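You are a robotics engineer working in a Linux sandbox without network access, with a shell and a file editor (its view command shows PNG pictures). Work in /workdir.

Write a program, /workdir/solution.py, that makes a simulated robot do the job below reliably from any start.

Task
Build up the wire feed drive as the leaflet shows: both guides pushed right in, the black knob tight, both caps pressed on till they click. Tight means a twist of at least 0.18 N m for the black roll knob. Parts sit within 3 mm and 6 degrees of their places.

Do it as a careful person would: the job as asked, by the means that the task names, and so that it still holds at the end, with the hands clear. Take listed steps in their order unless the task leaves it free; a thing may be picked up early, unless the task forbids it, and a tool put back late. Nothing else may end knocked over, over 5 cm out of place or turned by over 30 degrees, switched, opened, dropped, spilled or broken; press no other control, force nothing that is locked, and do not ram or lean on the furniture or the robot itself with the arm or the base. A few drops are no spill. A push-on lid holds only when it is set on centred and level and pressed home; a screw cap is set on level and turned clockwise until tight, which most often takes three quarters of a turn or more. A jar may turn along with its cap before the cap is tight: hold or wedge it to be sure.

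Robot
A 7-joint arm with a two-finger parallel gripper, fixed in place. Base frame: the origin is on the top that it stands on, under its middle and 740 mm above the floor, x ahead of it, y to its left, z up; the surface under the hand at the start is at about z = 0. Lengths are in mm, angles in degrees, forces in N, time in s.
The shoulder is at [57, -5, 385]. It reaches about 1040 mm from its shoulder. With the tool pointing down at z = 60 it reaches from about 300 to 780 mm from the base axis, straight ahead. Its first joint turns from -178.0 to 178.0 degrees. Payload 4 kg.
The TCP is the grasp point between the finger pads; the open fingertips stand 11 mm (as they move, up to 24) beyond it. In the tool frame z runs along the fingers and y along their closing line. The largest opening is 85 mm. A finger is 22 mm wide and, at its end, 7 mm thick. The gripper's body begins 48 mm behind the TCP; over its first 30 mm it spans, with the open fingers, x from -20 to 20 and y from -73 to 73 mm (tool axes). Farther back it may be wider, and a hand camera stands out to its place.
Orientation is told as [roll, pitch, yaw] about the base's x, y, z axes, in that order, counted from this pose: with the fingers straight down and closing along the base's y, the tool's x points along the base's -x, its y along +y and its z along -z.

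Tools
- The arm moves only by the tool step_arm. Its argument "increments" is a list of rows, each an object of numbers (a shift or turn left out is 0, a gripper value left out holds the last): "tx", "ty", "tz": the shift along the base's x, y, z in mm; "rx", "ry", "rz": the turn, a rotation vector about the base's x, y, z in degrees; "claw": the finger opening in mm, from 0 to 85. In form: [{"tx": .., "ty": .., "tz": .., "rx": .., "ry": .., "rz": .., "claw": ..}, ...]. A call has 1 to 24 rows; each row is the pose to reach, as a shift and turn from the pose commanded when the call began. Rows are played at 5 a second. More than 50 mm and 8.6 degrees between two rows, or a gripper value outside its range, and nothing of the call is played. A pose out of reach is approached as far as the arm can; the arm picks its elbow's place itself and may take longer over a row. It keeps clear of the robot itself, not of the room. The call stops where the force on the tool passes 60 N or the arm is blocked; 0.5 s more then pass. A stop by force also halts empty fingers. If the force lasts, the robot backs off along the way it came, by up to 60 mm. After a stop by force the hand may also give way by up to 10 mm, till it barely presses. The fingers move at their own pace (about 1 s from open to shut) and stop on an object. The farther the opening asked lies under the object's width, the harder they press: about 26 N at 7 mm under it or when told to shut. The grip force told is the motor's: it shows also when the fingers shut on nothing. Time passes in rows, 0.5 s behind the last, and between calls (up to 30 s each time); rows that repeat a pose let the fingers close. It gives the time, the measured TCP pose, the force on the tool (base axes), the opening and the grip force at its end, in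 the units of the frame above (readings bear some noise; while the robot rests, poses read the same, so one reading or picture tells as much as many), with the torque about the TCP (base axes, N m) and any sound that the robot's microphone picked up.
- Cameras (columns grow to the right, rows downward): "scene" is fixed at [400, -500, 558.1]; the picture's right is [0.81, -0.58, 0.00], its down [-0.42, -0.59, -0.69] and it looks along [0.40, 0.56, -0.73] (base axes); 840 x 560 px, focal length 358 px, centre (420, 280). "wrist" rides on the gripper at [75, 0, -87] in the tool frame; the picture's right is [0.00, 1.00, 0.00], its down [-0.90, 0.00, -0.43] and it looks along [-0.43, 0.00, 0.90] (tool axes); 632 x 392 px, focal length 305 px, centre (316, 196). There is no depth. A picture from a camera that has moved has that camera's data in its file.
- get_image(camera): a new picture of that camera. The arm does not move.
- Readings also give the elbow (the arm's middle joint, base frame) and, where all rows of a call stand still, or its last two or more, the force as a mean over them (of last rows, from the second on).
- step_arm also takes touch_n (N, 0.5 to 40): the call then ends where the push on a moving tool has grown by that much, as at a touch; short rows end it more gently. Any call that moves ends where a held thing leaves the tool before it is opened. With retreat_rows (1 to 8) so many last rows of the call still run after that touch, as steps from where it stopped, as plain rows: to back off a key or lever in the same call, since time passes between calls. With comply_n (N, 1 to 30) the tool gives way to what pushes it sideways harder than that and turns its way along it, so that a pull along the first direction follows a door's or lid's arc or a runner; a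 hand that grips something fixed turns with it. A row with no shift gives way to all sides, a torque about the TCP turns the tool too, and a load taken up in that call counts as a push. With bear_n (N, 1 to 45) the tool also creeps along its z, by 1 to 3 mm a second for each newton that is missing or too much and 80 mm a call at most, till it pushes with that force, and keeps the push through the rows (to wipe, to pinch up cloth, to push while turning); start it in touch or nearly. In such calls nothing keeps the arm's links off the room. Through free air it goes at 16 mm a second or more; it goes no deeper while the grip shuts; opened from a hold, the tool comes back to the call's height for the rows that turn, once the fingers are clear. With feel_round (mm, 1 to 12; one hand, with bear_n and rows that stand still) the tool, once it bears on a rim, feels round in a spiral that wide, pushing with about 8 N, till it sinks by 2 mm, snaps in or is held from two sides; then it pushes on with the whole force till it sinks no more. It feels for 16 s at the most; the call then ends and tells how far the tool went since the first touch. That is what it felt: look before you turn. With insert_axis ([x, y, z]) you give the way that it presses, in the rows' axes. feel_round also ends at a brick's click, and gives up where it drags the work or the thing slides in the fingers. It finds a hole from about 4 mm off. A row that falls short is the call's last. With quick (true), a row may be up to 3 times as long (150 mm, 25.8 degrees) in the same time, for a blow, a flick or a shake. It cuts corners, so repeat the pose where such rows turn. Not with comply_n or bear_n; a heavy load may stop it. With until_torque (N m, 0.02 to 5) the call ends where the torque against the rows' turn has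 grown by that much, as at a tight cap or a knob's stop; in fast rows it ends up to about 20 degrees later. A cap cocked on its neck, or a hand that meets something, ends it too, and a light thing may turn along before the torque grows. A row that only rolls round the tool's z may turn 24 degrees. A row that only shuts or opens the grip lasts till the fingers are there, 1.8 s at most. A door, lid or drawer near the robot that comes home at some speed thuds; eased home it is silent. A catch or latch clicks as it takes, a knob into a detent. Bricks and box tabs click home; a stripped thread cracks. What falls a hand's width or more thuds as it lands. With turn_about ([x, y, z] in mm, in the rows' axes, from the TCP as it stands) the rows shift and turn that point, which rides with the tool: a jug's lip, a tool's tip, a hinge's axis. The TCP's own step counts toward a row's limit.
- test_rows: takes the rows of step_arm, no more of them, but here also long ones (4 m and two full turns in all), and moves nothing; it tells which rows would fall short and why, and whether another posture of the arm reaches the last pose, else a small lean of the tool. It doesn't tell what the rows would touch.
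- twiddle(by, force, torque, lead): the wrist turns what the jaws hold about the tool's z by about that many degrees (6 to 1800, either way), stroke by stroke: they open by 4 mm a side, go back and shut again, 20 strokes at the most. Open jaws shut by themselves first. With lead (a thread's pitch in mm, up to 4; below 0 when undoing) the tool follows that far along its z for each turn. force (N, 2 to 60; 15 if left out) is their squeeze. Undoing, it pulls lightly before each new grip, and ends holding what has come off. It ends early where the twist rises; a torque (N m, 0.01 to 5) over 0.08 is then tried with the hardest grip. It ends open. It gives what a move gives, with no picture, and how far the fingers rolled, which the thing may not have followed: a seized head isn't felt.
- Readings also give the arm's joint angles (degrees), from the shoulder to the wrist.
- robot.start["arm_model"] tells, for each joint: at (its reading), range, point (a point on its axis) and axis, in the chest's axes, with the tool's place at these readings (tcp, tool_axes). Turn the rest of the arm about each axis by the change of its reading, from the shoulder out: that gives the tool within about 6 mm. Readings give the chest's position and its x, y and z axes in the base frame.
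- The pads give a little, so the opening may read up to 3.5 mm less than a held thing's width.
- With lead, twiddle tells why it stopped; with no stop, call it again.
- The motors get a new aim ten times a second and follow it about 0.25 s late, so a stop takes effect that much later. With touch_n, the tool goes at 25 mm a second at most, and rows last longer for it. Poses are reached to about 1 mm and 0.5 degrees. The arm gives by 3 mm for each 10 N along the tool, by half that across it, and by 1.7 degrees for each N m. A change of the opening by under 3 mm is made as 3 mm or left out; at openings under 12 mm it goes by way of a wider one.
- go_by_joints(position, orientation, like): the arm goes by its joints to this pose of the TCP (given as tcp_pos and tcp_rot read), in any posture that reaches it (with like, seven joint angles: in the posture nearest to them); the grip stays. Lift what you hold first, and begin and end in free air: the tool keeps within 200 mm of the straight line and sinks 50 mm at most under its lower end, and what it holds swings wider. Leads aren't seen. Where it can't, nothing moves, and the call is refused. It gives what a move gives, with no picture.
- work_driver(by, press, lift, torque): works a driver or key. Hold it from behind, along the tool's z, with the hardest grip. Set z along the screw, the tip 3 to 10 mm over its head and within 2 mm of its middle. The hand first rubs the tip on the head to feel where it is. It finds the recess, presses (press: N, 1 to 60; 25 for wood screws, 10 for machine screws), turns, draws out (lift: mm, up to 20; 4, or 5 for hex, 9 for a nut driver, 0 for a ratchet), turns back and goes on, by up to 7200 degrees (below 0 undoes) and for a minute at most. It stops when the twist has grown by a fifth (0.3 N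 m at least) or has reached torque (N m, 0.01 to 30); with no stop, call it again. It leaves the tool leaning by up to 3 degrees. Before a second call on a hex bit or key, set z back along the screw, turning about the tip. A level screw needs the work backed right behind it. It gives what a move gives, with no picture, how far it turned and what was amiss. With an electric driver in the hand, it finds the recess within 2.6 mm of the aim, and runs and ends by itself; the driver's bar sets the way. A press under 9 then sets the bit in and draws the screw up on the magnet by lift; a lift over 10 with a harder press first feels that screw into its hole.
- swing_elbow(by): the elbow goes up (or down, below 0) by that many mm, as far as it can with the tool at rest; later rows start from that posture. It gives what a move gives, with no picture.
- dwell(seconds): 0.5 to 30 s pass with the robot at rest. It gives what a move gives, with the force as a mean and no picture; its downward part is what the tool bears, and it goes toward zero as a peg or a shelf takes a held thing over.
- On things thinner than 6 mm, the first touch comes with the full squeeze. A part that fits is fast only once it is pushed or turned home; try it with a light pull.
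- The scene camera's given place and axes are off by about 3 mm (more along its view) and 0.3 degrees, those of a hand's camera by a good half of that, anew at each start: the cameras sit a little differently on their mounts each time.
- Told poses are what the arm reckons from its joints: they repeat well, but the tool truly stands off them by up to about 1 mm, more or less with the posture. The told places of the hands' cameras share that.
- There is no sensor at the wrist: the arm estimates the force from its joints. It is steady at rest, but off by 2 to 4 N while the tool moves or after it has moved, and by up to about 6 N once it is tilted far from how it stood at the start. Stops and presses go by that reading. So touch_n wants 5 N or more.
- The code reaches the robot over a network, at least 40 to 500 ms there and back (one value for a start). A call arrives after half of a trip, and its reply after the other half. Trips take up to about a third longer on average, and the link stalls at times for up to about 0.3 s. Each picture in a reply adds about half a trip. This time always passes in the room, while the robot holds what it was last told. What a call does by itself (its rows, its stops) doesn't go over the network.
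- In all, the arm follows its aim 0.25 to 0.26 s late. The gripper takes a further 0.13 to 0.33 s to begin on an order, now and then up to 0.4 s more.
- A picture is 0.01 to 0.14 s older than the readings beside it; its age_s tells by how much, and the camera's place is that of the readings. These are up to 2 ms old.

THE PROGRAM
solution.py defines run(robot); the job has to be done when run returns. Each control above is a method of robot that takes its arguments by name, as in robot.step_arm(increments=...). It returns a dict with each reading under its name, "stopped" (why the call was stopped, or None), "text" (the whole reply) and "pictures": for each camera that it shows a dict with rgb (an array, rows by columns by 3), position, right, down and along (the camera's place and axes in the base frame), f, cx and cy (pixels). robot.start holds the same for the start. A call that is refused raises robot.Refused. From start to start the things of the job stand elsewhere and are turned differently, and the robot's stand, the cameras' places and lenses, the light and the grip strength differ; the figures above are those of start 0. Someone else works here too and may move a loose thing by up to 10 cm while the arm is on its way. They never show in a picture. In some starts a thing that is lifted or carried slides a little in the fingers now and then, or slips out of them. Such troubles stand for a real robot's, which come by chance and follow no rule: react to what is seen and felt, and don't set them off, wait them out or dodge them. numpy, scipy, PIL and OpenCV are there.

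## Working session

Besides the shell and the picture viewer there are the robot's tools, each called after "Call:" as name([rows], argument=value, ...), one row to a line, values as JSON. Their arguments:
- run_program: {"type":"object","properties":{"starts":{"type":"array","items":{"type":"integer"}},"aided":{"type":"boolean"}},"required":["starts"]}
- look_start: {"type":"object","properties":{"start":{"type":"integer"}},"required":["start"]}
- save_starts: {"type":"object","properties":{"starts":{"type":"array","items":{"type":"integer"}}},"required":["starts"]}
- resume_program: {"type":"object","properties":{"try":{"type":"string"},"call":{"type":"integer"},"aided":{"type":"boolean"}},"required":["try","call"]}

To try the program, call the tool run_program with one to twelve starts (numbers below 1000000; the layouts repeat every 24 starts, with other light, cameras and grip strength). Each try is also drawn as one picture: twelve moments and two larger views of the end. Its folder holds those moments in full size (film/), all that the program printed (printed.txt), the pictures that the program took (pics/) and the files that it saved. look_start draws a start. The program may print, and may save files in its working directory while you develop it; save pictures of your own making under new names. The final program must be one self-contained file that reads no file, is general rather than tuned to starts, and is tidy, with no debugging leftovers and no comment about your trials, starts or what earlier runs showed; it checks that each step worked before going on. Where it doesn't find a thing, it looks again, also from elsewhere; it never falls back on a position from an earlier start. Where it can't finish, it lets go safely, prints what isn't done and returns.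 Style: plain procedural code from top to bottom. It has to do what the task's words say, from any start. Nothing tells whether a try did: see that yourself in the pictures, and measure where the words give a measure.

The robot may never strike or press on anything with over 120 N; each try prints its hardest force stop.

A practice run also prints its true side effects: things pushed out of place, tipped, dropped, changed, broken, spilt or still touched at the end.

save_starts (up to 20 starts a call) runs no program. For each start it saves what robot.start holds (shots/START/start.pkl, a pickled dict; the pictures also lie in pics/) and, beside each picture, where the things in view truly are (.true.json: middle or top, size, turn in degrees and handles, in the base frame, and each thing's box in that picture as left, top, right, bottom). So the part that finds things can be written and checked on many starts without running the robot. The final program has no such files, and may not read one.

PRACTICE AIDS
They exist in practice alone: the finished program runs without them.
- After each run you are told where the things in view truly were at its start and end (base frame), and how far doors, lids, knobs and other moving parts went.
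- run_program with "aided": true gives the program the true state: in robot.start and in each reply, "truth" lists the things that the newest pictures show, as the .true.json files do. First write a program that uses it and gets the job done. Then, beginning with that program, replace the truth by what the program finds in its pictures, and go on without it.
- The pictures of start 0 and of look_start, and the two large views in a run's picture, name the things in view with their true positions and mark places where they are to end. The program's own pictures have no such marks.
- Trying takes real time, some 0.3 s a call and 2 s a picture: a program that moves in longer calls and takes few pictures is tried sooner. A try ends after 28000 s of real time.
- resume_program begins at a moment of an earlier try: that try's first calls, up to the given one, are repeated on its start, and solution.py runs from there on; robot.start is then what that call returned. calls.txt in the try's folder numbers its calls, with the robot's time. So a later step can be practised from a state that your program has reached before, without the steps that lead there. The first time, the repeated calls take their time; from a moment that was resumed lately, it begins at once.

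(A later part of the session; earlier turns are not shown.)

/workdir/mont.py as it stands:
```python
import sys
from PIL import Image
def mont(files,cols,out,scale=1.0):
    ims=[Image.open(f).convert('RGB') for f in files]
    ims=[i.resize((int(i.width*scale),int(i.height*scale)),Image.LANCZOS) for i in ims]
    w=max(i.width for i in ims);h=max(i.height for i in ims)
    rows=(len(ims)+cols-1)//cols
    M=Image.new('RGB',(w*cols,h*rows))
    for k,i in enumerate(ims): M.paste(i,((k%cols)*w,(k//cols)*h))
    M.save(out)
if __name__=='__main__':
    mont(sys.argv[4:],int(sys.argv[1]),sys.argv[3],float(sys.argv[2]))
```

View /workdir/runs/003_start5/pics/000_scene.png

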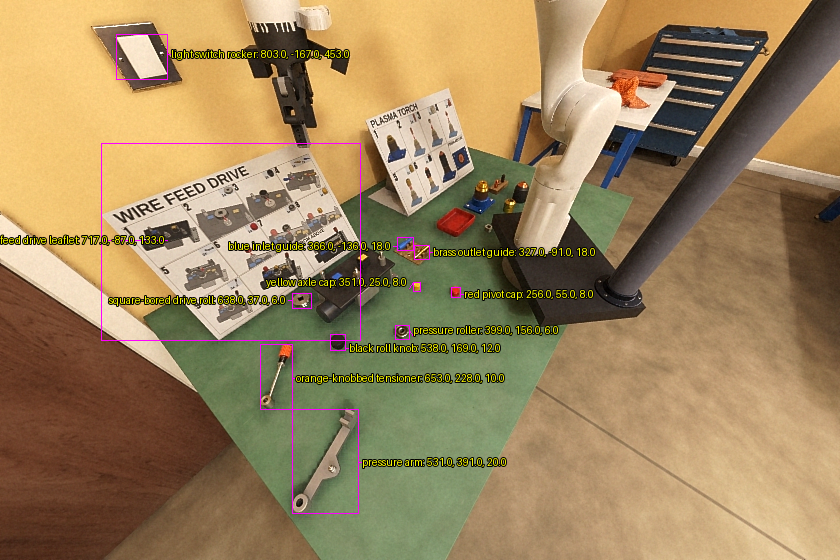

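```bash
cd /workdir; mkdir -p dev; cat > dev/lib0.py <<'E'
import numpy as np, pickle, time
from scipy.spatial.transform import Rotation as Rot
R0=np.diag([-1.,1.,-1.])
S={}
def rmat(rpy): return Rot.from_euler('xyz',rpy,degrees=True).as_matrix()@R0
def rpy(R): return Rot.from_matrix(R@R0).as_euler('xyz',degrees=True)
def note(r):
    S['r']=r; S['p']=np.array(r['tcp_pos'],float); S['R']=rmat(r['tcp_rot']); return r
def brief(r,tag=''):
    print(tag,'t',r['clock'],'p',r['tcp_pos'],'r',r['tcp_rot'],'F',r['force'],'M',r['moment'],'w',r['grip_width'],r['grip_force'],'stop',r['stopped'])
def move(robot,p,R=None,claw=None,step=45.,**kw):
    R=S['R'] if R is None else R
    while True:
        d=np.array(p,float)-S['p']; rv=Rot.from_matrix(R@S['R'].T).as_rotvec(degrees=True)
        n=int(max(1,np.ceil(np.linalg.norm(d)/step),np.ceil(np.linalg.norm(rv)/8.3)))
        rows=[]
        for k in range(1,min(n,24)+1):
            f=k/n
            row=dict(tx=d[0]*f,ty=d[1]*f,tz=d[2]*f,rx=rv[0]*f,ry=rv[1]*f,rz=rv[2]*f)
            row={a:float(b) for a,b in row.items()}
            if claw is not None: row['claw']=float(claw)
            rows.append(row)
        r=note(robot.step_arm(increments=rows,**kw))
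        if n<=24 or r['stopped']: return r
def campose(target,dist,yaw,down):
    """tool pose so that the camera looks at target, heading yaw, `down` degrees below level"""
    R=Rot.from_euler('z',yaw,degrees=True).as_matrix()@Rot.from_euler('y',down-64.57,degrees=True).as_matrix()@R0
    along=R@np.array([-.4295,0,.9031])
    c=np.array(target,float)-dist*along
    return c-R@np.array([75,0,-87.]),R
def snap(robot,name,cam='wrist'):
    r=robot.get_image(camera=cam)
    pic=r['pictures'][cam]
    pickle.dump(dict(pic=pic,truth=r.get('truth'),p=S['p'],R=S['R']),open(name+'.pkl','wb'))
    return r
E
cat > dev/e1.py <<'E'
def run(robot):
    note(robot.start)
    print(robot.start.get('truth'))
    # leaflet, start 1
    c=np.array([610,-460,133.]); up=np.array([0,-.45,.89]); right=np.array([-1.,0,0])
    p,R=campose(c,330,-90,40); p[2]=max(p[2],200)
    r=move(robot,p,R); brief(r); print(r['text']); print(r.keys(), r['pictures'].keys())
    r=snap(robot,'leaf_all'); print(r.keys()); print(r['text'])
    k=0
    for v,dn in ((70,35),(-10,42),(-95,58)):
        for u in (-150,-50,50,150):
            p,R=campose(c+up*v+right*u,175 if v>-50 else 190,-90,dn)
            r=move(robot,p,R); brief(r)
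            snap(robot,'leaf%d'%k); k+=1
E
cat dev/lib0.py dev/e1.py > solution.py; python3 -c "
exec(open('dev/lib0.py').read())
c=np.array([610,-460,133.]); up=np.array([0,-.45,.89]); right=np.array([-1.,0,0])
for v,dn in ((70,35),(-10,42),(-95,58)):
    p,R=campose(c+up*v,175 if v>-50 else 190,-90,dn); print(p,R[:,2],rpy(R))
"
```

```text
[ 610.         -456.30014809  257.00926703] [ 1.09576022e-16 -4.93486532e-01 -8.69753438e-01] [ 6.36110936e-15 -2.95700000e+01 -9.00000000e+01]
[ 610.         -428.0829903   189.63907836] [ 8.52233569e-17 -3.83811878e-01 -9.23411307e-01] [ 6.36110936e-15 -2.25700000e+01 -9.00000000e+01]
[ 610.         -401.00995617  131.72776367] [ 2.54056789e-17 -1.14417006e-01 -9.93432810e-01] [  0.    -6.57 -90.  ]
```

```bash
cd /workdir; sed -i 's/else 190/else 215/' dev/e1.py; cat dev/lib0.py dev/e1.py > solution.py
```

```text
(no output)
```

Call:
run_program(starts=[1], aided=true)

```text
start 1: the program ran to its end; ended at 21 s after 26 calls; force stops 0; side effects: none; picture: runs/004_start1/film.png
truly, at the start (base frame, mm): square-bored drive roll middle [817.0, -197.0, 6.0], turned 43.0 degrees; pressure arm middle [611.0, -54.0, 20.0], turned -174.0 degrees; pressure roller middle [371.0, -156.0, 6.0], turned 84.0 degrees; blue inlet guide middle [313.0, -305.0, 18.0], turned 90.0 degrees; brass outlet guide middle [317.0, -245.0, 18.0], turned -90.0 degrees; orange-knobbed tensioner middle [797.0, -311.0, 10.0], turned -121.0 degrees; black roll knob middle [687.0, -257.0, 12.0], turned -48.0 degrees; red pivot cap middle [299.0, -167.0, 8.0], turned -169.0 degrees; yellow axle cap middle [442.0, -111.0, 8.0], turned 24.0 degrees; feed drive leaflet middle [610.0, -489.0, 133.0], turned 179.0 degrees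; light switch rocker middle [600.0, -636.0, 453.0], turned to 7.0 degrees (shut -7.0, open 7.0); red tray middle [130.0, -250.0, 12.0], turned -180.0 degrees
truly, at the end (base frame, mm): square-bored drive roll middle [817.0, -197.0, 6.0], turned 43.0 degrees; pressure arm middle [611.0, -54.0, 20.0], turned -174.0 degrees; pressure roller middle [371.0, -156.0, 6.0], turned 84.0 degrees; blue inlet guide middle [313.0, -305.0, 18.0], turned 90.0 degrees; brass outlet guide middle [317.0, -245.0, 18.0], turned -90.0 degrees; orange-knobbed tensioner middle [797.0, -311.0, 10.0], turned -121.0 degrees; black roll knob middle [687.0, -257.0, 12.0], turned -48.0 degrees; red pivot cap middle [299.0, -167.0, 8.0], turned -169.0 degrees; yellow axle cap middle [442.0, -111.0, 8.0], turned 24.0 degrees; feed drive leaflet middle [610.0, -489.0, 133.0], turned 179.0 degrees; red tray middle [130.0, -250.0, 12.0], turned -180.0 degrees
truly, parts that move: light switch rocker turns from -7 (shut) to 7 (open) degrees: 7 at the start, 7 to 7 on the way, 7 at the end
.0], 'yaw': -180.0, 'tilt': 0, 'foot_top_z': [0.0, 24.0]}]
 t 3.6 p [567.4, -320.2, 304.5] r [-3.6, -19.9, -69.4] F [-1.5, 0.9, 1.4] M [-0.29, -0.24, 0.13] w 85.3 0.1 stop None
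clock: 3.6
tcp_pos: [567.4, -320.2, 304.5]
tcp_rot: [-3.6, -19.9, -69.4]
force: [-1.5, 0.9, 1.4]
moment: [-0.29, -0.24, 0.13]
grip_width: 85.3
grip_force: 0.1
joint angles: [10.5, 77.9, 113.7, 80.1, -79.2, 94.9, -175.4]
elbow: [468.3, 60.9, 467.0]
out of reach, approached as far as the arm can: row 10 (row 10: joint 7 at its end (1 is at the shoulder); short by 11.0 mm and 5.0 degrees)
joints allow a turn about the tool's z of: [0.0, -360.0]
chest position: [-0.0, 0.0, 384.6]
chest axes: [[1.0, 0.0, 0.0], [0.0, 1.0, 0.0], [0.0, 0.0, 1.0]]
dict_keys(['stopped', 'text', 'clock', 'tcp_pos', 'tcp_rot', 'force', 'moment', 'grip_width', 'grip_force', 'joint angles', 'elbow', 'out of reach, approached as far as the arm can', "joints allow a turn about the tool's z of", 'chest position', 'chest axes', 'truth', 'pictures']) dict_keys([])
dict_keys(['stopped', 'text', 'taken', 'truth', 'pictures'])
taken
 t 5.3 p [569.7, -322.7, 304.0] r [-3.6, -19.9, -69.4] F [-0.2, 0.0, 0.7] M [-0.15, 0.04, -0.03] w 85.3 0.1 stop None
 t 6.6 p [569.8, -322.7, 304.2] r [-3.6, -19.9, -69.4] F [-0.2, 0.0, 0.8] M [-0.14, 0.05, -0.03] w 85.3 0.0 stop None
 t 8.0 p [569.1, -324.3, 303.4] r [-3.6, -19.9, -69.5] F [-0.9, 0.7, 0.1] M [-0.29, -0.1, 0.04] w 85.3 0.1 stop None
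 t 10.1 p [480.2, -431.5, 264.4] r [-1.1, -27.8, -85.9] F [-1.1, 0.4, 0.9] M [0.06, -0.16, 0.06] w 85.3 0.0 stop None
 t 11.3 p [481.6, -430.5, 264.4] r [-1.2, -27.8, -85.8] F [-1.3, 0.9, 1.8] M [0.02, -0.19, 0.1] w 85.3 0.0 stop None
 t 12.7 p [483.4, -429.4, 263.2] r [-1.1, -27.8, -85.4] F [-1.3, -0.1, 1.6] M [0.11, -0.2, 0.17] w 85.3 0.0 stop None
 t 14.0 p [484.6, -428.8, 262.3] r [-1.1, -27.8, -85.3] F [-0.8, 0.2, 0.5] M [-0.02, -0.06, 0.14] w 85.3 0.1 stop None
 t 15.6 p [473.8, -426.5, 224.2] r [-0.7, -25.2, -87.0] F [-1.2, -0.6, 1.2] M [-0.07, -0.02, 0.24] w 85.3 0.1 stop None
 t 16.9 p [474.9, -426.7, 224.0] r [-0.8, -25.2, -87.0] F [-0.8, 0.6, 0.8] M [-0.31, 0.03, 0.11] w 85.3 0.0 stop None
 t 18.2 p [475.7, -426.4, 223.5] r [-0.8, -25.2, -87.0] F [-0.7, 0.5, 0.5] M [-0.24, 0.1, 0.04] w 85.3 0.2 stop None
 t 19.5 p [477.2, -425.8, 222.6] r [-0.6, -24.8, -86.7] F [0.1, 0.0, -0.8] M [-0.17, 0.12, 0.03] w 85.3 0.1 stop None
 t 20.8 p [472.2, -415.4, 204.6] r [-0.5, -20.3, -87.5] F [0.2, -0.2, 1.3] M [0.06, 0.2, -0.01] w 85.3 0.0 stop None
```

```bash
cd /workdir; python3 -c "
import pickle,numpy as np
from scipy.spatial.transform import Rotation as Rot
for i in (0,1,5,9):
    s=pickle.load(open(f'shots/{i}/start.pkl','rb')); m=s['arm_model']
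    P=np.array(m['point']);A=np.array(m['axis']);A/=np.linalg.norm(A,axis=1)[:,None];tcp=np.array(m['tcp']);T=np.array(m['tool_axes']).T
    R=np.eye(3);t=np.zeros(3)
    for j in range(7):
        print(np.round(R@P[j]+t,1),np.round(R@A[j],3))
        Rj=Rot.from_rotvec(A[j]*np.radians(-m['at'][j])).as_matrix()
        t=t+R@(P[j]-Rj@P[j]);R=R@Rj
    print(R@tcp+t,np.round(R@T,3))
"
cat > dev/e1.py <<'E'
def run(robot):
    note(robot.start)
    c=np.array([610,-460,133.]); up=np.array([0,-.45,.89]); right=np.array([-1.,0,0])
    p,R=campose(c,330,-90,40); p[2]=max(p[2],200)
    r=note(robot.go_by_joints(position=list(p),orientation=list(rpy(R)),like=[-30,40,0,80,0,60,120])); brief(r); print(r['text'])
    r=snap(robot,'leaf_all')
    k=0
    for v,dn in ((70,35),(-10,42),(-95,58)):
        for u in (-150,-50,50,150):
            p,R=campose(c+up*v+right*u,175 if v>-50 else 215,-90,dn)
            r=move(robot,p,R); brief(r); print(r['joint angles'])
            snap(robot,'leaf%d'%k); k+=1
E
cat dev/lib0.py dev/e1.py > solution.py
```

```text
[  60.     0.  -128.3] [0. 0. 1.]
[60.  -5.3 -0. ] [0. 1. 0.]
[ 60.1 -11.8 210.4] [-0.  0. -1.]
[ 60.   -5.3 420.8] [0. 1. 0.]
[ 60.1   1.1 629.3] [-0.  0. -1.]
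[ 60.1   1.2 735.2] [ 0.  1. -0.]
[ 60.2   1.4 902.6] [-0.  0. -1.]
[  60.21002183    1.35890684 1044.72568109] [[-1. -0.  0.]
 [ 0. -1. -0.]
 [ 0. -0.  1.]]
[  60.     0.  -128.3] [0. 0. 1.]
[60.  -5.4  0. ] [0. 1. 0.]
[ 59.9 -11.7 210.4] [ 0. -0. -1.]
[ 60.   -5.4 420.8] [-0.  1. -0.]
[ 59.9   1.1 629.2] [ 0. -0. -1.]
[ 59.9   1.2 735.1] [ 0.  1. -0.]
[ 59.9   1.4 902.6] [ 0. -0. -1.]
[  59.81119687    1.48771757 1044.59367598] [[-1. -0. -0.]
 [ 0. -1.  0.]
 [-0.  0.  1.]]
[  60.     0.  -128.3] [0. 0. 1.]
[60.  -5.3  0. ] [-0.  1.  0.]
[ 60.  -11.7 210.4] [-0. -0. -1.]
[ 60.   -5.4 420.8] [-0.  1. -0.]
[ 60.1   1.  629.2] [ 0. -0. -1.]
[ 60.1   1.2 735.1] [-0.  1. -0.]
[ 60.    1.4 902.5] [ 0. -0. -1.]
[  59.92540903    1.35786468 1044.64367773] [[-1.  0. -0.]
 [-0. -1.  0.]
 [-0.  0.  1.]]
[  60.     0.  -128.3] [0. 0. 1.]
[60.  -5.3  0. ] [0. 1. 0.]
[ 60.  -11.7 210.4] [-0. -0. -1.]
[ 59.9  -5.3 420.8] [ 0.  1. -0.]
[ 59.9   1.  629.3] [ 0. -0. -1.]
[ 59.9   1.2 735.3] [ 0.  1. -0.]
[ 60.    1.3 902.7] [-0. -0. -1.]
[  59.97786851    1.33493719 1044.75002917] [[-1.  0.  0.]
 [-0. -1.  0.]
 [ 0.  0.  1.]]
```

Call:
run_program(starts=[1])

```text
start 1: the program ran to its end; ended at 40 s after 26 calls; force stops 0; side effects: none; picture: runs/005_start1/film.png
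truly, at the start (base frame, mm): square-bored drive roll middle [817.0, -197.0, 6.0], turned 43.0 degrees; pressure arm middle [611.0, -54.0, 20.0], turned -174.0 degrees; pressure roller middle [371.0, -156.0, 6.0], turned 84.0 degrees; blue inlet guide middle [313.0, -305.0, 18.0], turned 90.0 degrees; brass outlet guide middle [317.0, -245.0, 18.0], turned -90.0 degrees; orange-knobbed tensioner middle [797.0, -311.0, 10.0], turned -121.0 degrees; black roll knob middle [687.0, -257.0, 12.0], turned -48.0 degrees; red pivot cap middle [299.0, -167.0, 8.0], turned -169.0 degrees; yellow axle cap middle [442.0, -111.0, 8.0], turned 24.0 degrees; feed drive leaflet middle [610.0, -489.0, 133.0], turned 179.0 degrees; light switch rocker middle [600.0, -636.0, 453.0], turned to 7.0 degrees (shut -7.0, open 7.0); red tray middle [130.0, -250.0, 12.0], turned -180.0 degrees
truly, at the end (base frame, mm): square-bored drive roll middle [817.0, -197.0, 6.0], turned 43.0 degrees; pressure arm middle [611.0, -54.0, 20.0], turned -174.0 degrees; pressure roller middle [371.0, -156.0, 6.0], turned 84.0 degrees; blue inlet guide middle [313.0, -305.0, 18.0], turned 90.0 degrees; brass outlet guide middle [317.0, -245.0, 18.0], turned -90.0 degrees; orange-knobbed tensioner middle [797.0, -311.0, 10.0], turned -121.0 degrees; black roll knob middle [687.0, -257.0, 12.0], turned -48.0 degrees; red pivot cap middle [299.0, -167.0, 8.0], turned -169.0 degrees; yellow axle cap middle [442.0, -111.0, 8.0], turned 24.0 degrees; feed drive leaflet middle [610.0, -489.0, 133.0], turned 179.0 degrees; red tray middle [130.0, -250.0, 12.0], turned -180.0 degrees; light switch rocker middle [600.0, -636.0, 453.0], turned to 7.0 degrees (shut -7.0, open 7.0)
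truly, parts that move: light switch rocker turns from -7 (shut) to 7 (open) degrees: 7 at the start, 7 to 7 on the way, 7 at the end; door lever turns from 0 (shut) to 40 (open) degrees: -0 at the start, -0 to -0 on the way, -0 at the end
 t 12.7 p [610.1, -311.6, 297.1] r [0.1, -24.5, -90.0] F [-0.6, 1.2, 0.7] M [-0.26, -0.13, 0.15] w 85.3 0.1 stop None
clock: 12.7
tcp_pos: [610.1, -311.6, 297.1]
tcp_rot: [0.1, -24.5, -90.0]
force: [-0.6, 1.2, 0.7]
moment: [-0.26, -0.13, 0.15]
grip_width: 85.3
grip_force: 0.1
joint angles: [-13.5, 42.9, 10.2, 68.7, 18.2, 61.2, 102.7]
elbow: [338.3, -72.1, 692.0]
chest position: [-0.0, 0.0, 384.6]
chest axes: [[1.0, 0.0, 0.0], [0.0, 1.0, 0.0], [0.0, 0.0, 1.0]]
 t 15.4 p [724.6, -423.5, 265.7] r [0.2, -28.5, -90.2] F [-1.2, -0.1, 1.3] M [-0.11, 0.03, 0.19] w 85.3 0.1 stop None
[-22.5, 76.9, 11.9, 2.1, 14.2, 89.1, 115.1]
 t 17.5 p [660.2, -455.4, 257.4] r [0.3, -29.6, -90.0] F [-0.9, 0.7, 0.3] M [-0.26, -0.17, 0.16] w 85.3 0.1 stop None
[-22.9, 59.9, 12.4, 43.1, 16.9, 63.8, 112.2]
 t 19.4 p [560.0, -457.0, 256.4] r [0.0, -29.6, -90.0] F [0.9, -0.1, -0.9] M [-0.09, 0.1, 0.04] w 85.3 0.1 stop None
[-24.6, 47.1, 13.4, 71.3, 20.3, 47.7, 110.7]
 t 21.1 p [459.4, -455.9, 257.9] r [0.1, -29.6, -90.0] F [-0.8, 1.1, 0.9] M [-0.05, -0.01, 0.11] w 85.3 0.0 stop None
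[-28.0, 37.3, 14.9, 91.4, 24.1, 35.4, 110.8]
 t 25.1 p [718.9, -431.8, 198.1] r [-0.4, -23.8, -89.8] F [-1.0, 0.4, 0.9] M [-0.06, 0.09, 0.12] w 85.3 0.1 stop None
[-24.8, 81.1, 9.8, 2.7, 11.8, 86.2, 115.9]
 t 27.3 p [660.9, -427.8, 189.7] r [0.2, -22.6, -89.9] F [-0.8, 0.3, 0.3] M [-0.02, -0.04, 0.06] w 85.3 0.0 stop None
[-24.6, 63.2, 8.2, 45.2, 14.2, 61.6, 112.1]
 t 29.0 p [559.9, -428.0, 190.7] r [0.2, -22.5, -90.3] F [-0.7, 0.7, -0.2] M [0.0, -0.08, -0.02] w 85.3 0.0 stop None
[-26.8, 50.8, 10.0, 73.1, 15.6, 45.2, 112.2]
 t 30.7 p [459.6, -428.4, 189.1] r [0.0, -22.4, -89.7] F [-1.2, 1.9, 0.2] M [-0.29, -0.09, 0.25] w 85.3 0.0 stop None
[-31.3, 42.3, 10.8, 92.9, 19.1, 32.5, 113.7]
 t 33.9 p [705.2, -394.2, 157.7] r [-0.1, -9.6, -90.0] F [-1.0, 1.2, 0.3] M [-0.24, -0.21, -0.01] w 85.3 0.2 stop None
[-28.0, 82.8, 3.4, 2.4, 5.2, 90.3, 118.5]
 t 35.8 p [659.9, -387.2, 154.4] r [0.5, -6.7, -90.0] F [-0.3, 1.0, -0.2] M [-0.17, -0.07, -0.03] w 85.3 0.1 stop None
[-30.3, 67.8, 1.1, 37.4, 4.8, 71.1, 119.3]
 t 37.5 p [560.5, -388.7, 153.2] r [0.2, -6.4, -90.0] F [-0.3, 1.0, 0.9] M [-0.2, 0.07, 0.01] w 85.3 0.0 stop None
[-35.5, 55.0, 0.0, 66.6, 6.2, 54.6, 122.0]
 t 39.4 p [459.8, -387.5, 152.3] r [-0.4, -6.6, -90.0] F [0.2, 0.9, 0.5] M [-0.21, 0.07, -0.01] w 85.3 0.1 stop None
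[-40.9, 46.4, 0.9, 86.8, 6.7, 42.9, 126.7]
```

```bash
cd /workdir; ls runs/005_start1 runs/005_start1/pics; cat runs/005_start1/calls.txt | head -8; python3 mont.py 2 1.5 v/a.png runs/005_start1/pics/0{02,06,08,10}_wrist.png
```

```text
runs/005_start1:
calls.txt
film
film.png
leaf0.pkl
leaf1.pkl
leaf10.pkl
leaf11.pkl
leaf2.pkl
leaf3.pkl
leaf4.pkl
leaf5.pkl
leaf6.pkl
leaf7.pkl
leaf8.pkl
leaf9.pkl
leaf_all.pkl
pics
printed.txt
solution.py

runs/005_start1/pics:
000_scene.json
000_scene.png
000_wrist.json
000_wrist.png
003_wrist.json
003_wrist.png
005_wrist.json
005_wrist.png
007_wrist.json
007_wrist.png
010_wrist.json
010_wrist.png
012_wrist.json
012_wrist.png
015_wrist.json
015_wrist.png
017_wrist.json
017_wrist.png
019_wrist.json
019_wrist.png
022_wrist.json
022_wrist.png
024_wrist.json
024_wrist.png
027_wrist.json
027_wrist.png
029_wrist.json
029_wrist.png
031_wrist.json
031_wrist.png
1 12.7 s go_by_joints
2 12.9 s get_image
3 15.4 s step_arm
4 15.7 s get_image
5 17.5 s step_arm
6 17.8 s get_image
7 19.4 s step_arm
8 19.7 s get_image
Traceback (most recent call last):
  File "/workdir/mont.py", line 12, in <module>
    mont(sys.argv[4:],int(sys.argv[1]),sys.argv[3],float(sys.argv[2]))
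    ~~~~^^^^^^^^^^^^^^^^^^^^^^^^^^^^^^^^^^^^^^^^^^^^^^^^^^^^^^^^^^^^^^
  File "/workdir/mont.py", line 4, in mont
    ims=[Image.open(f).convert('RGB') for f in files]
         ~~~~~~~~~~^^^
    fp = builtins.open(filename, "rb")
FileNotFoundError: [Errno 2] No such file or directory: 'runs/005_start1/pics/002_wrist.png'
```

```bash
cd /workdir; python3 mont.py 2 1.5 v/a.png runs/005_start1/pics/0{03,07,10,12}_wrist.png; python3 mont.py 2 1.5 v/b.png runs/005_start1/pics/0{17,19,22,27,29,31}_wrist.png
```

```text
(no output)
```

View /workdir/v/a.png

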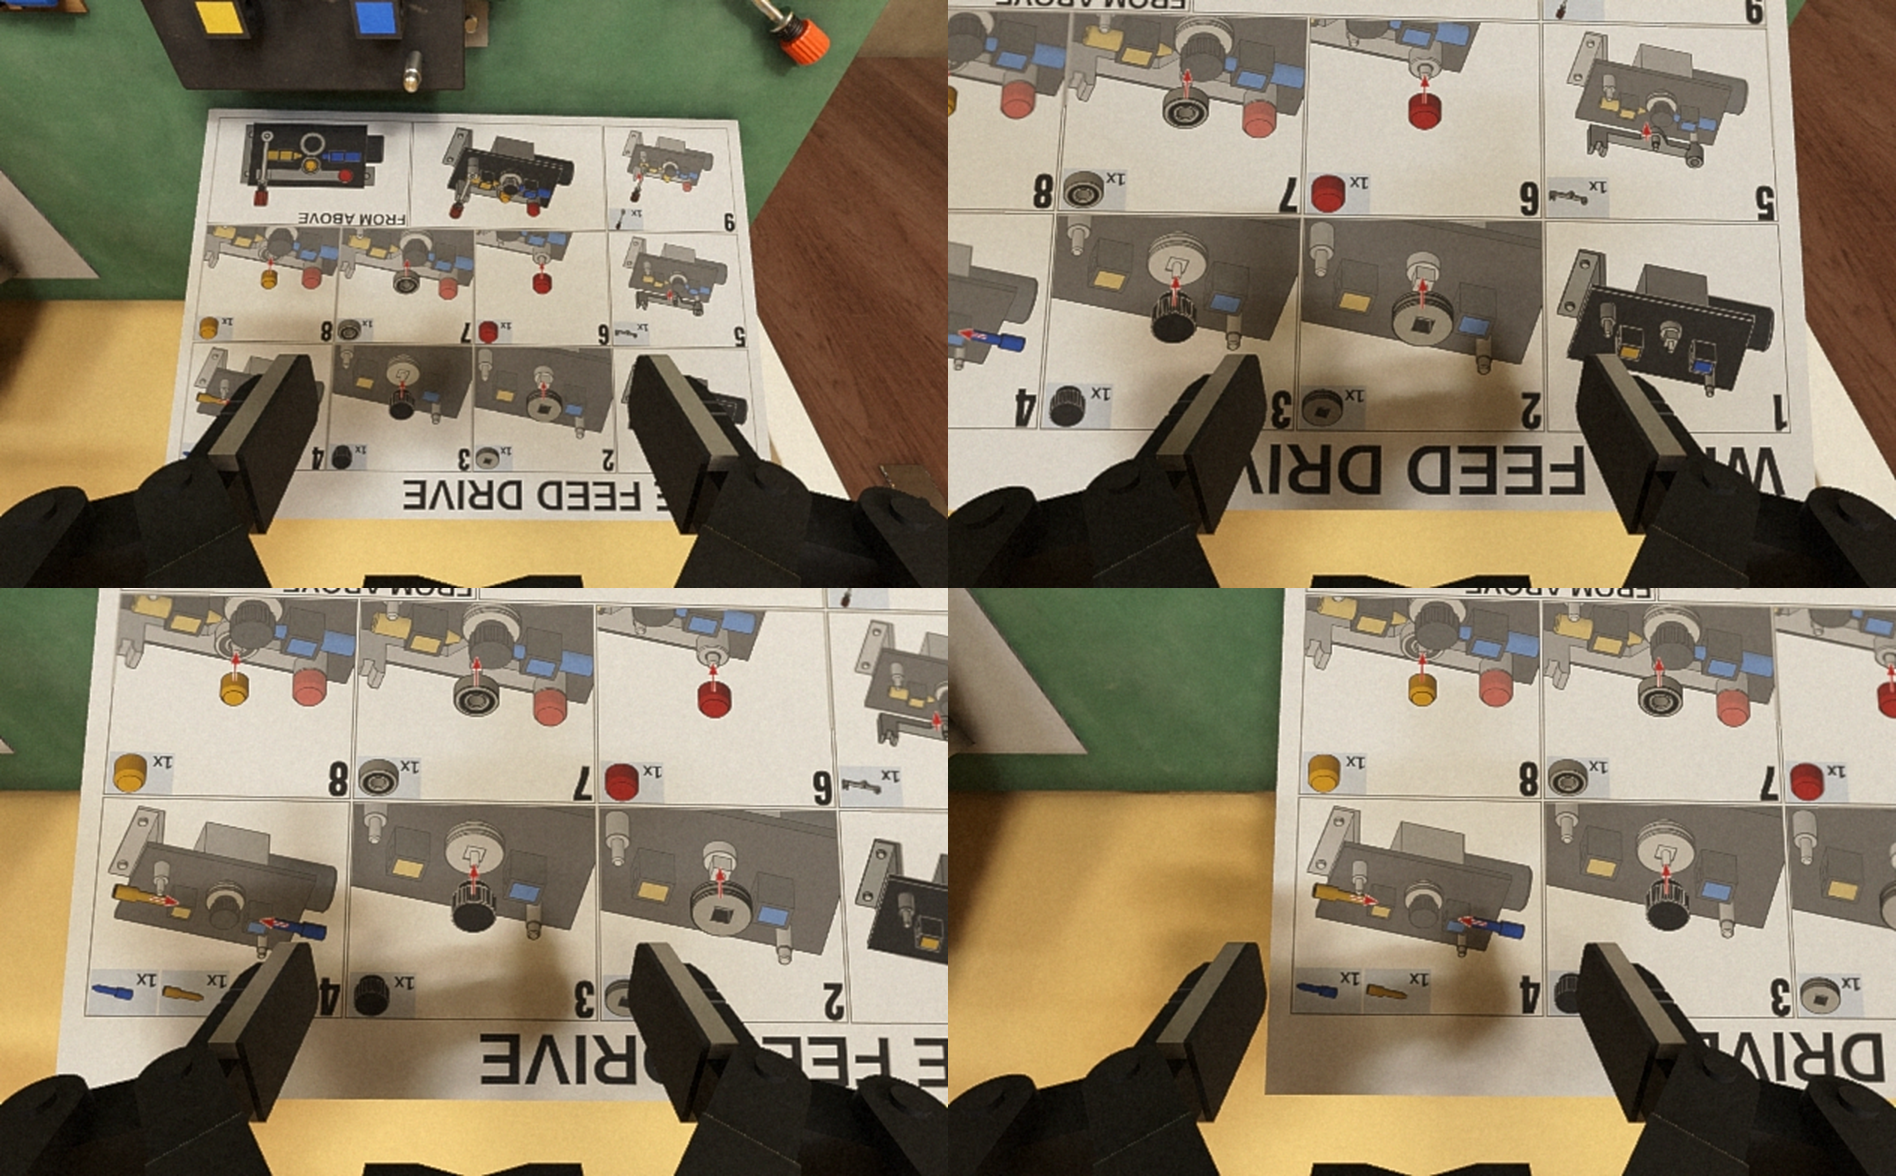

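View /workdir/v/b.png

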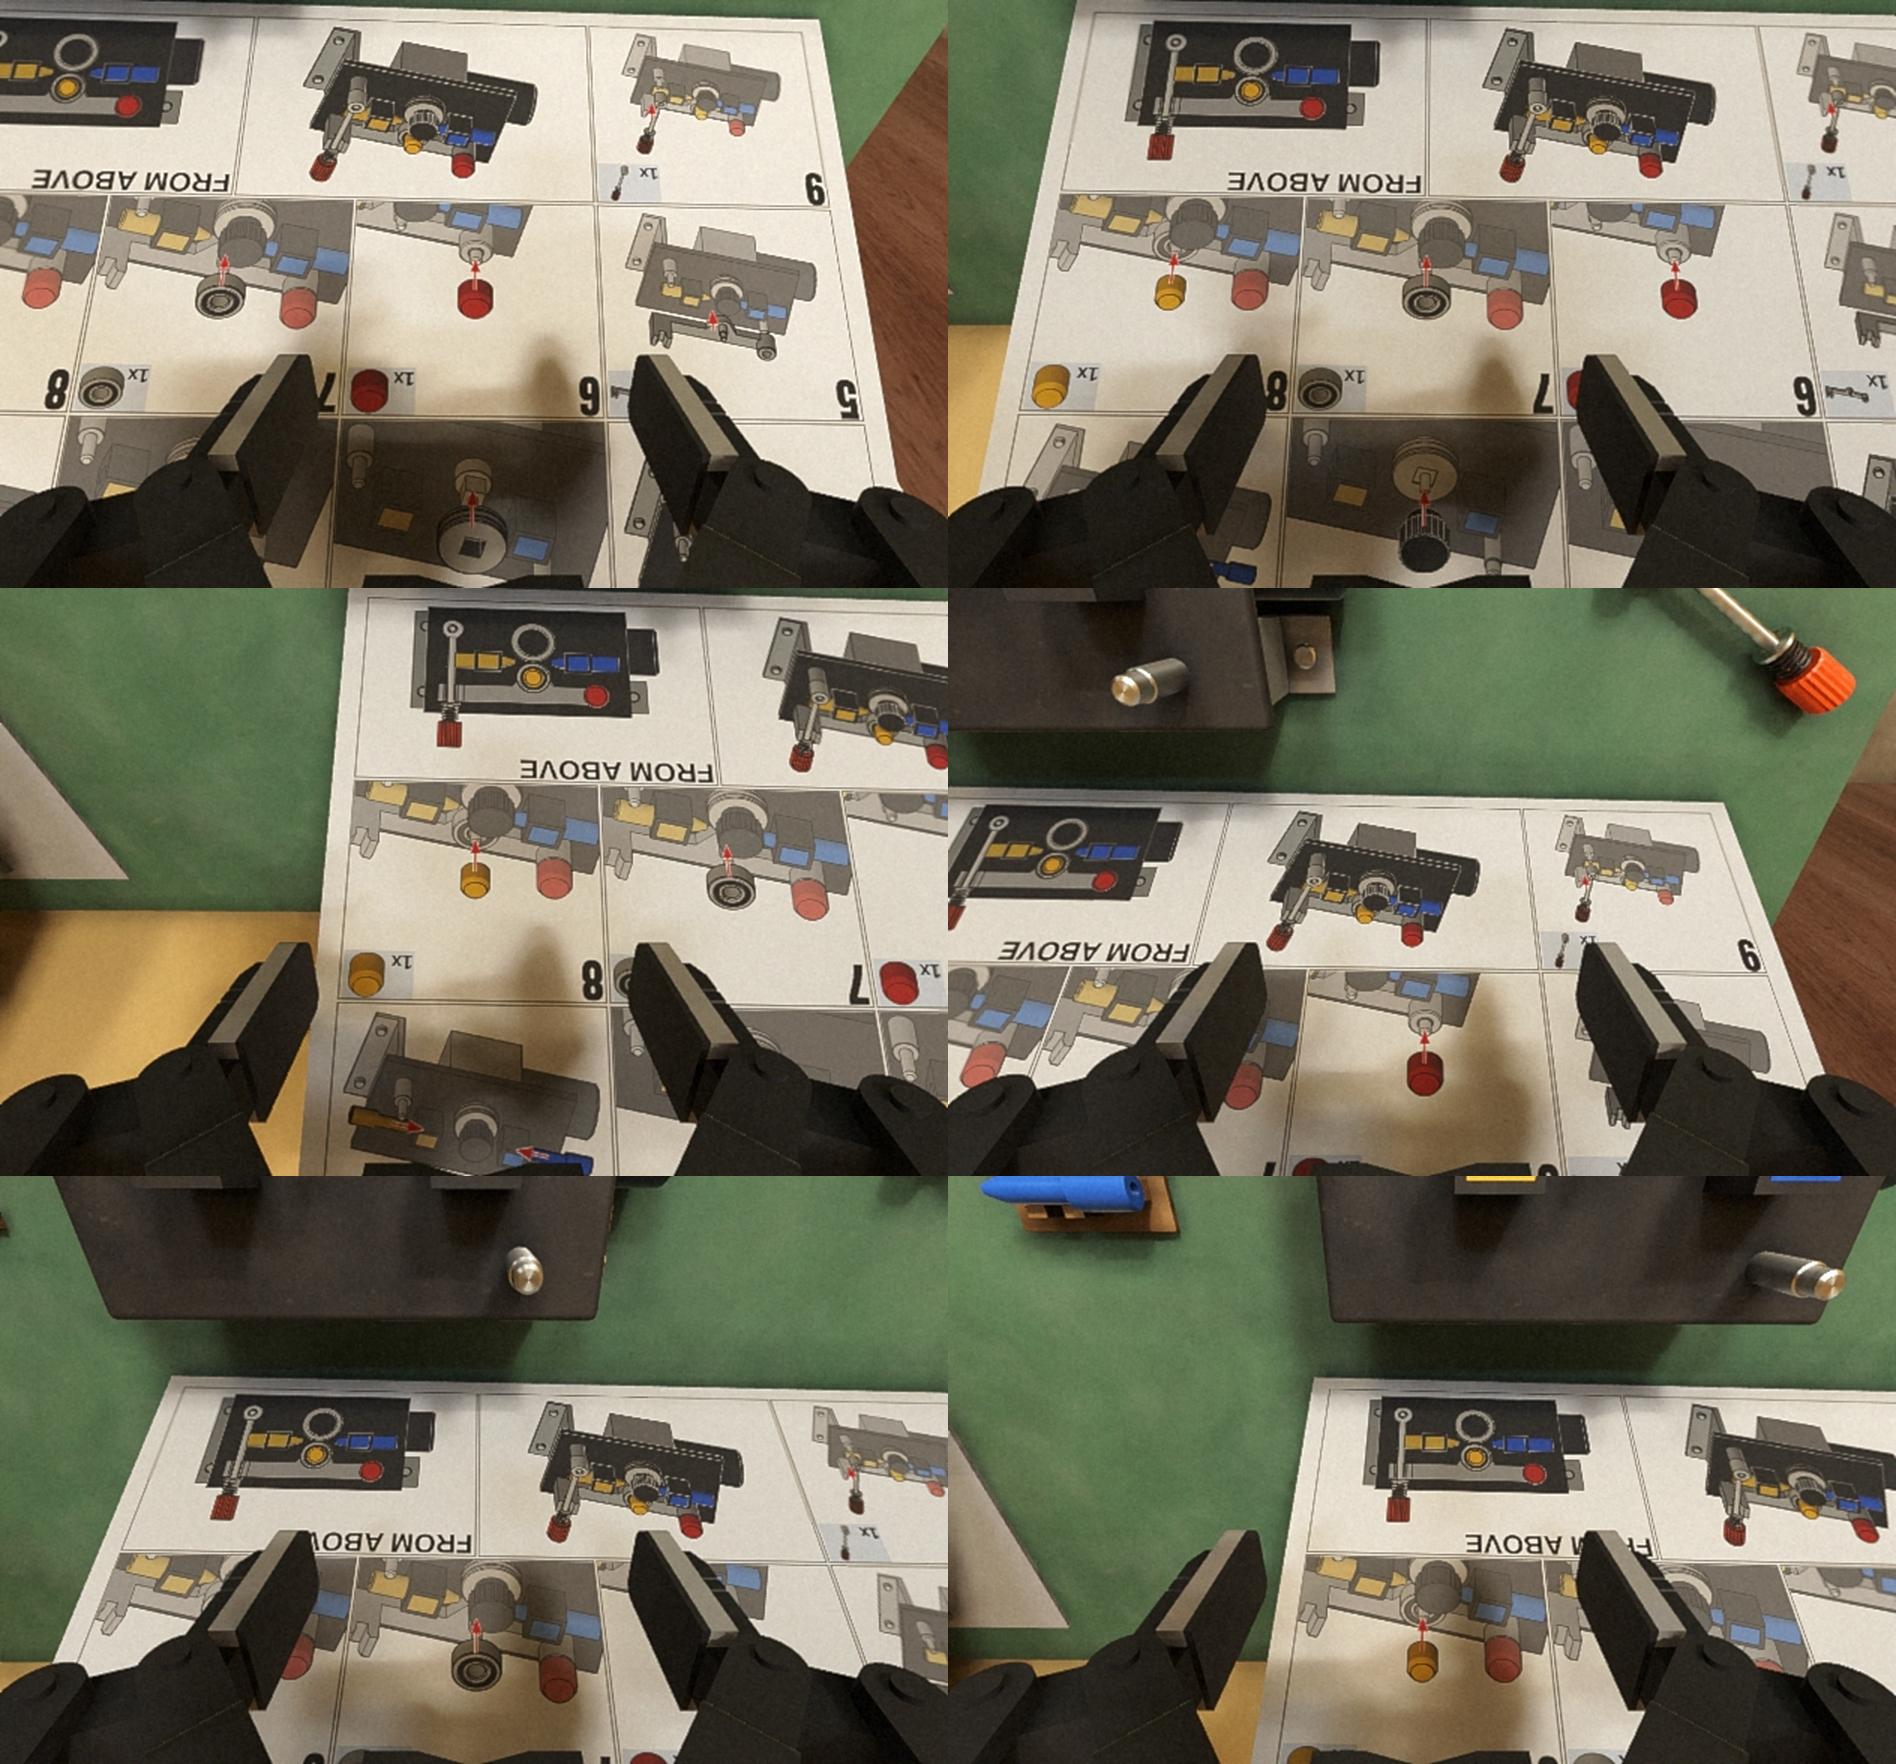

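```bash
cd /workdir; python3 -c "
from PIL import Image
def c(n,b): 
    i=Image.open(f'runs/005_start1/pics/{n}_wrist.png').crop(b); s=800/i.width
    return i.resize((800,int(i.height*s)),Image.LANCZOS).rotate(180)
L=[c('022',(260,0,460,130)),c('017',(190,10,380,135)),c('017',(400,135,570,260)),c('012',(225,135,405,290)),c('007',(390,140,570,290)),c('017',(400,10,550,135))]
M=Image.new('RGB',(1600,1900))
for k,i in enumerate(L): M.paste(i,((k%2)*800,[0,540,1230][k//2]))
M.save('v/a.png')
"
```

```text
(no output)
```

View /workdir/v/a.png

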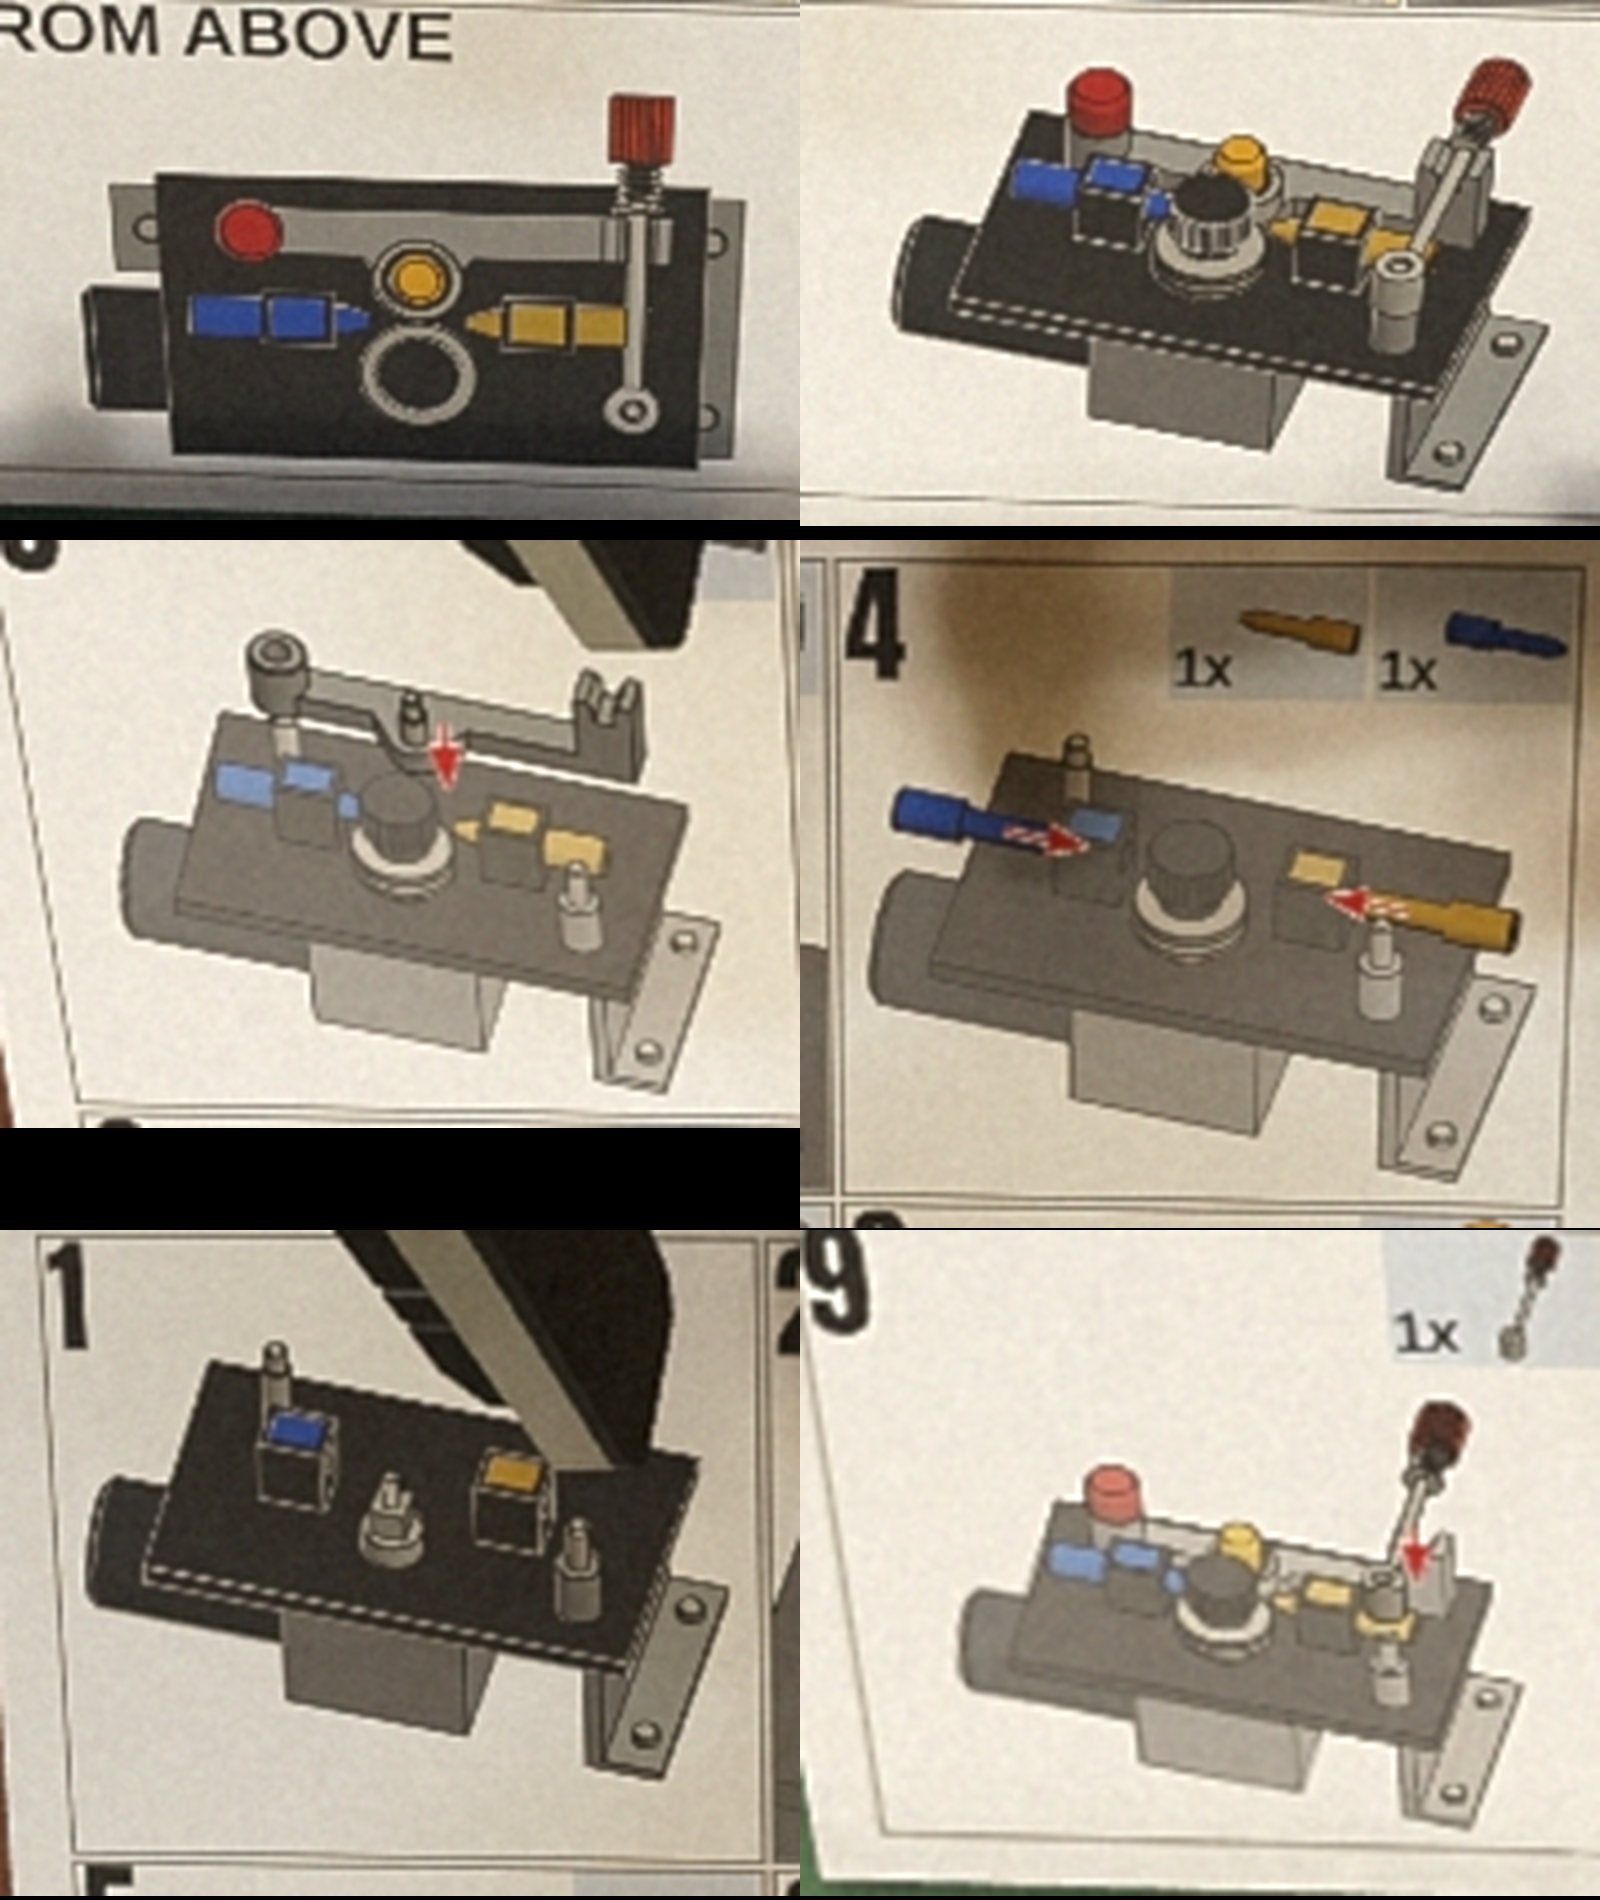

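```bash
cd /workdir; cat >> dev/lib0.py <<'E'
def Rz(a): return Rot.from_euler('z',a,degrees=True).as_matrix()
def azim(p): return np.degrees(np.arctan2(p[1],p[0]-60))
def split(p,R):
    """azimuth, radius, height, tilt rotvec, yaw relative to azimuth (0..360)"""
    z=R[:,2]; ax=np.cross([0,0,-1.],z); s=np.linalg.norm(ax)
    tilt=ax/s*np.degrees(np.arctan2(s,-z[2])) if s>1e-9 else np.zeros(3)
    Ry=Rot.from_rotvec(-tilt,degrees=True).as_matrix()@R@R0
    yaw=np.degrees(np.arctan2(Ry[1,0],Ry[0,0]))
    az=azim(p)
    return np.array([az,np.hypot(p[0]-60,p[1]),p[2],*(Rz(-az)@tilt),(yaw-az)%360])
def join(c):
    az,r,z=c[:3]
    p=np.array([60+r*np.cos(np.radians(az)),r*np.sin(np.radians(az)),z])
    return p,Rot.from_rotvec(Rz(az)@c[3:6],degrees=True).as_matrix()@Rz(az+c[6])@R0
def goto(robot,p,R,claw=None,settle=2,**kw):
    b=split(np.array(p,float),R)
    for it in range(4):
        a=split(S['p'],S['R'])
        q7=S['r']['joint angles'][6]
        a[6]+=360*round((q7+180-a[6])/360)
        n=1
        while True:
            P=[join(a+(b-a)*k/n) for k in range(n+1)]
            if all(np.linalg.norm(P[k+1][0]-P[k][0])<46 and Rot.from_matrix(P[k+1][1]@P[k][1].T).magnitude()<np.radians(8.3) for k in range(n)): break
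            n+=1
        rows=[]
        for pp,RR in (P[1:]+[P[-1]]*settle)[:20]:
            d=pp-S['p']; rv=Rot.from_matrix(RR@S['R'].T).as_rotvec(degrees=True)
            row=dict(tx=d[0],ty=d[1],tz=d[2],rx=rv[0],ry=rv[1],rz=rv[2])
            row={a_:float(b_) for a_,b_ in row.items()}
            if claw is not None: row['claw']=float(claw)
            rows.append(row)
        r=note(robot.step_arm(increments=rows,**kw))
        if n<=20 or r['stopped']: return r
    return r
def down(yaw): return Rz(yaw)@R0
E
python3 - <<'E'
import pickle,numpy as np
d=pickle.load(open('runs/005_start1/leaf_all.pkl','rb'))['pic']
def bp(d,u,v,z):
    r=d['along']+d['right']*(u-d['cx'])/d['f']+d['down']*(v-d['cy'])/d['f']
    return d['position']+r*(z-d['position'][2])/r[2]
print(bp(d,148,12,85),bp(d,252,12,85),bp(d,275,55,95))
E
cat > dev/e2.py <<'E'
def run(robot):
    note(robot.start)
    H=np.array([535,-300,75.]); az=azim(H)
    k=0
    for rel in (20,60,120,165,210,255,300,345):
        yaw=az+rel
        p=H+[0,0,75]
        r=goto(robot,p,down(yaw)); brief(r,'H%d'%k); print(r['joint angles'])
        snap(robot,'H%d'%k); k+=1
    # low side views
    for yaw,tg,dist,dn in ((-90,(535,-310,80),190,30),(-135,(570,-310,80),170,35),(-180,(570,-310,80),170,30),(-45,(500,-310,80),170,35),(0,(500,-310,80),170,30)):
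        p,R=campose(tg,dist,yaw,dn); p[2]=max(p[2],135)
        r=goto(robot,S['p']+[0,0,50],S['R'])
        r=goto(robot,p+[0,0,50],R); r=goto(robot,p,R); brief(r,'H%d'%k); print(r['joint angles'])
        snap(robot,'H%d'%k); k+=1
E
cat dev/lib0.py dev/e2.py > solution.py
```

```text
[ 481.48395885 -296.43644691   85.        ] [ 562.01610618 -296.34037694   85.        ] [ 577.77484164 -325.02907607   95.        ]
```

```bash
cd /workdir; sed -i 's/H=np.array(\[535,-300,75.\])/H=np.array([520,-297,75.])/; s/(535,-310,80)/(520,-297,80)/; s/(570,-310,80)/(555,-297,80)/g; s/(500,-310,80)/(485,-297,80)/g' dev/e2.py; cat dev/lib0.py dev/e2.py > solution.py
```

```text
(no output)
```

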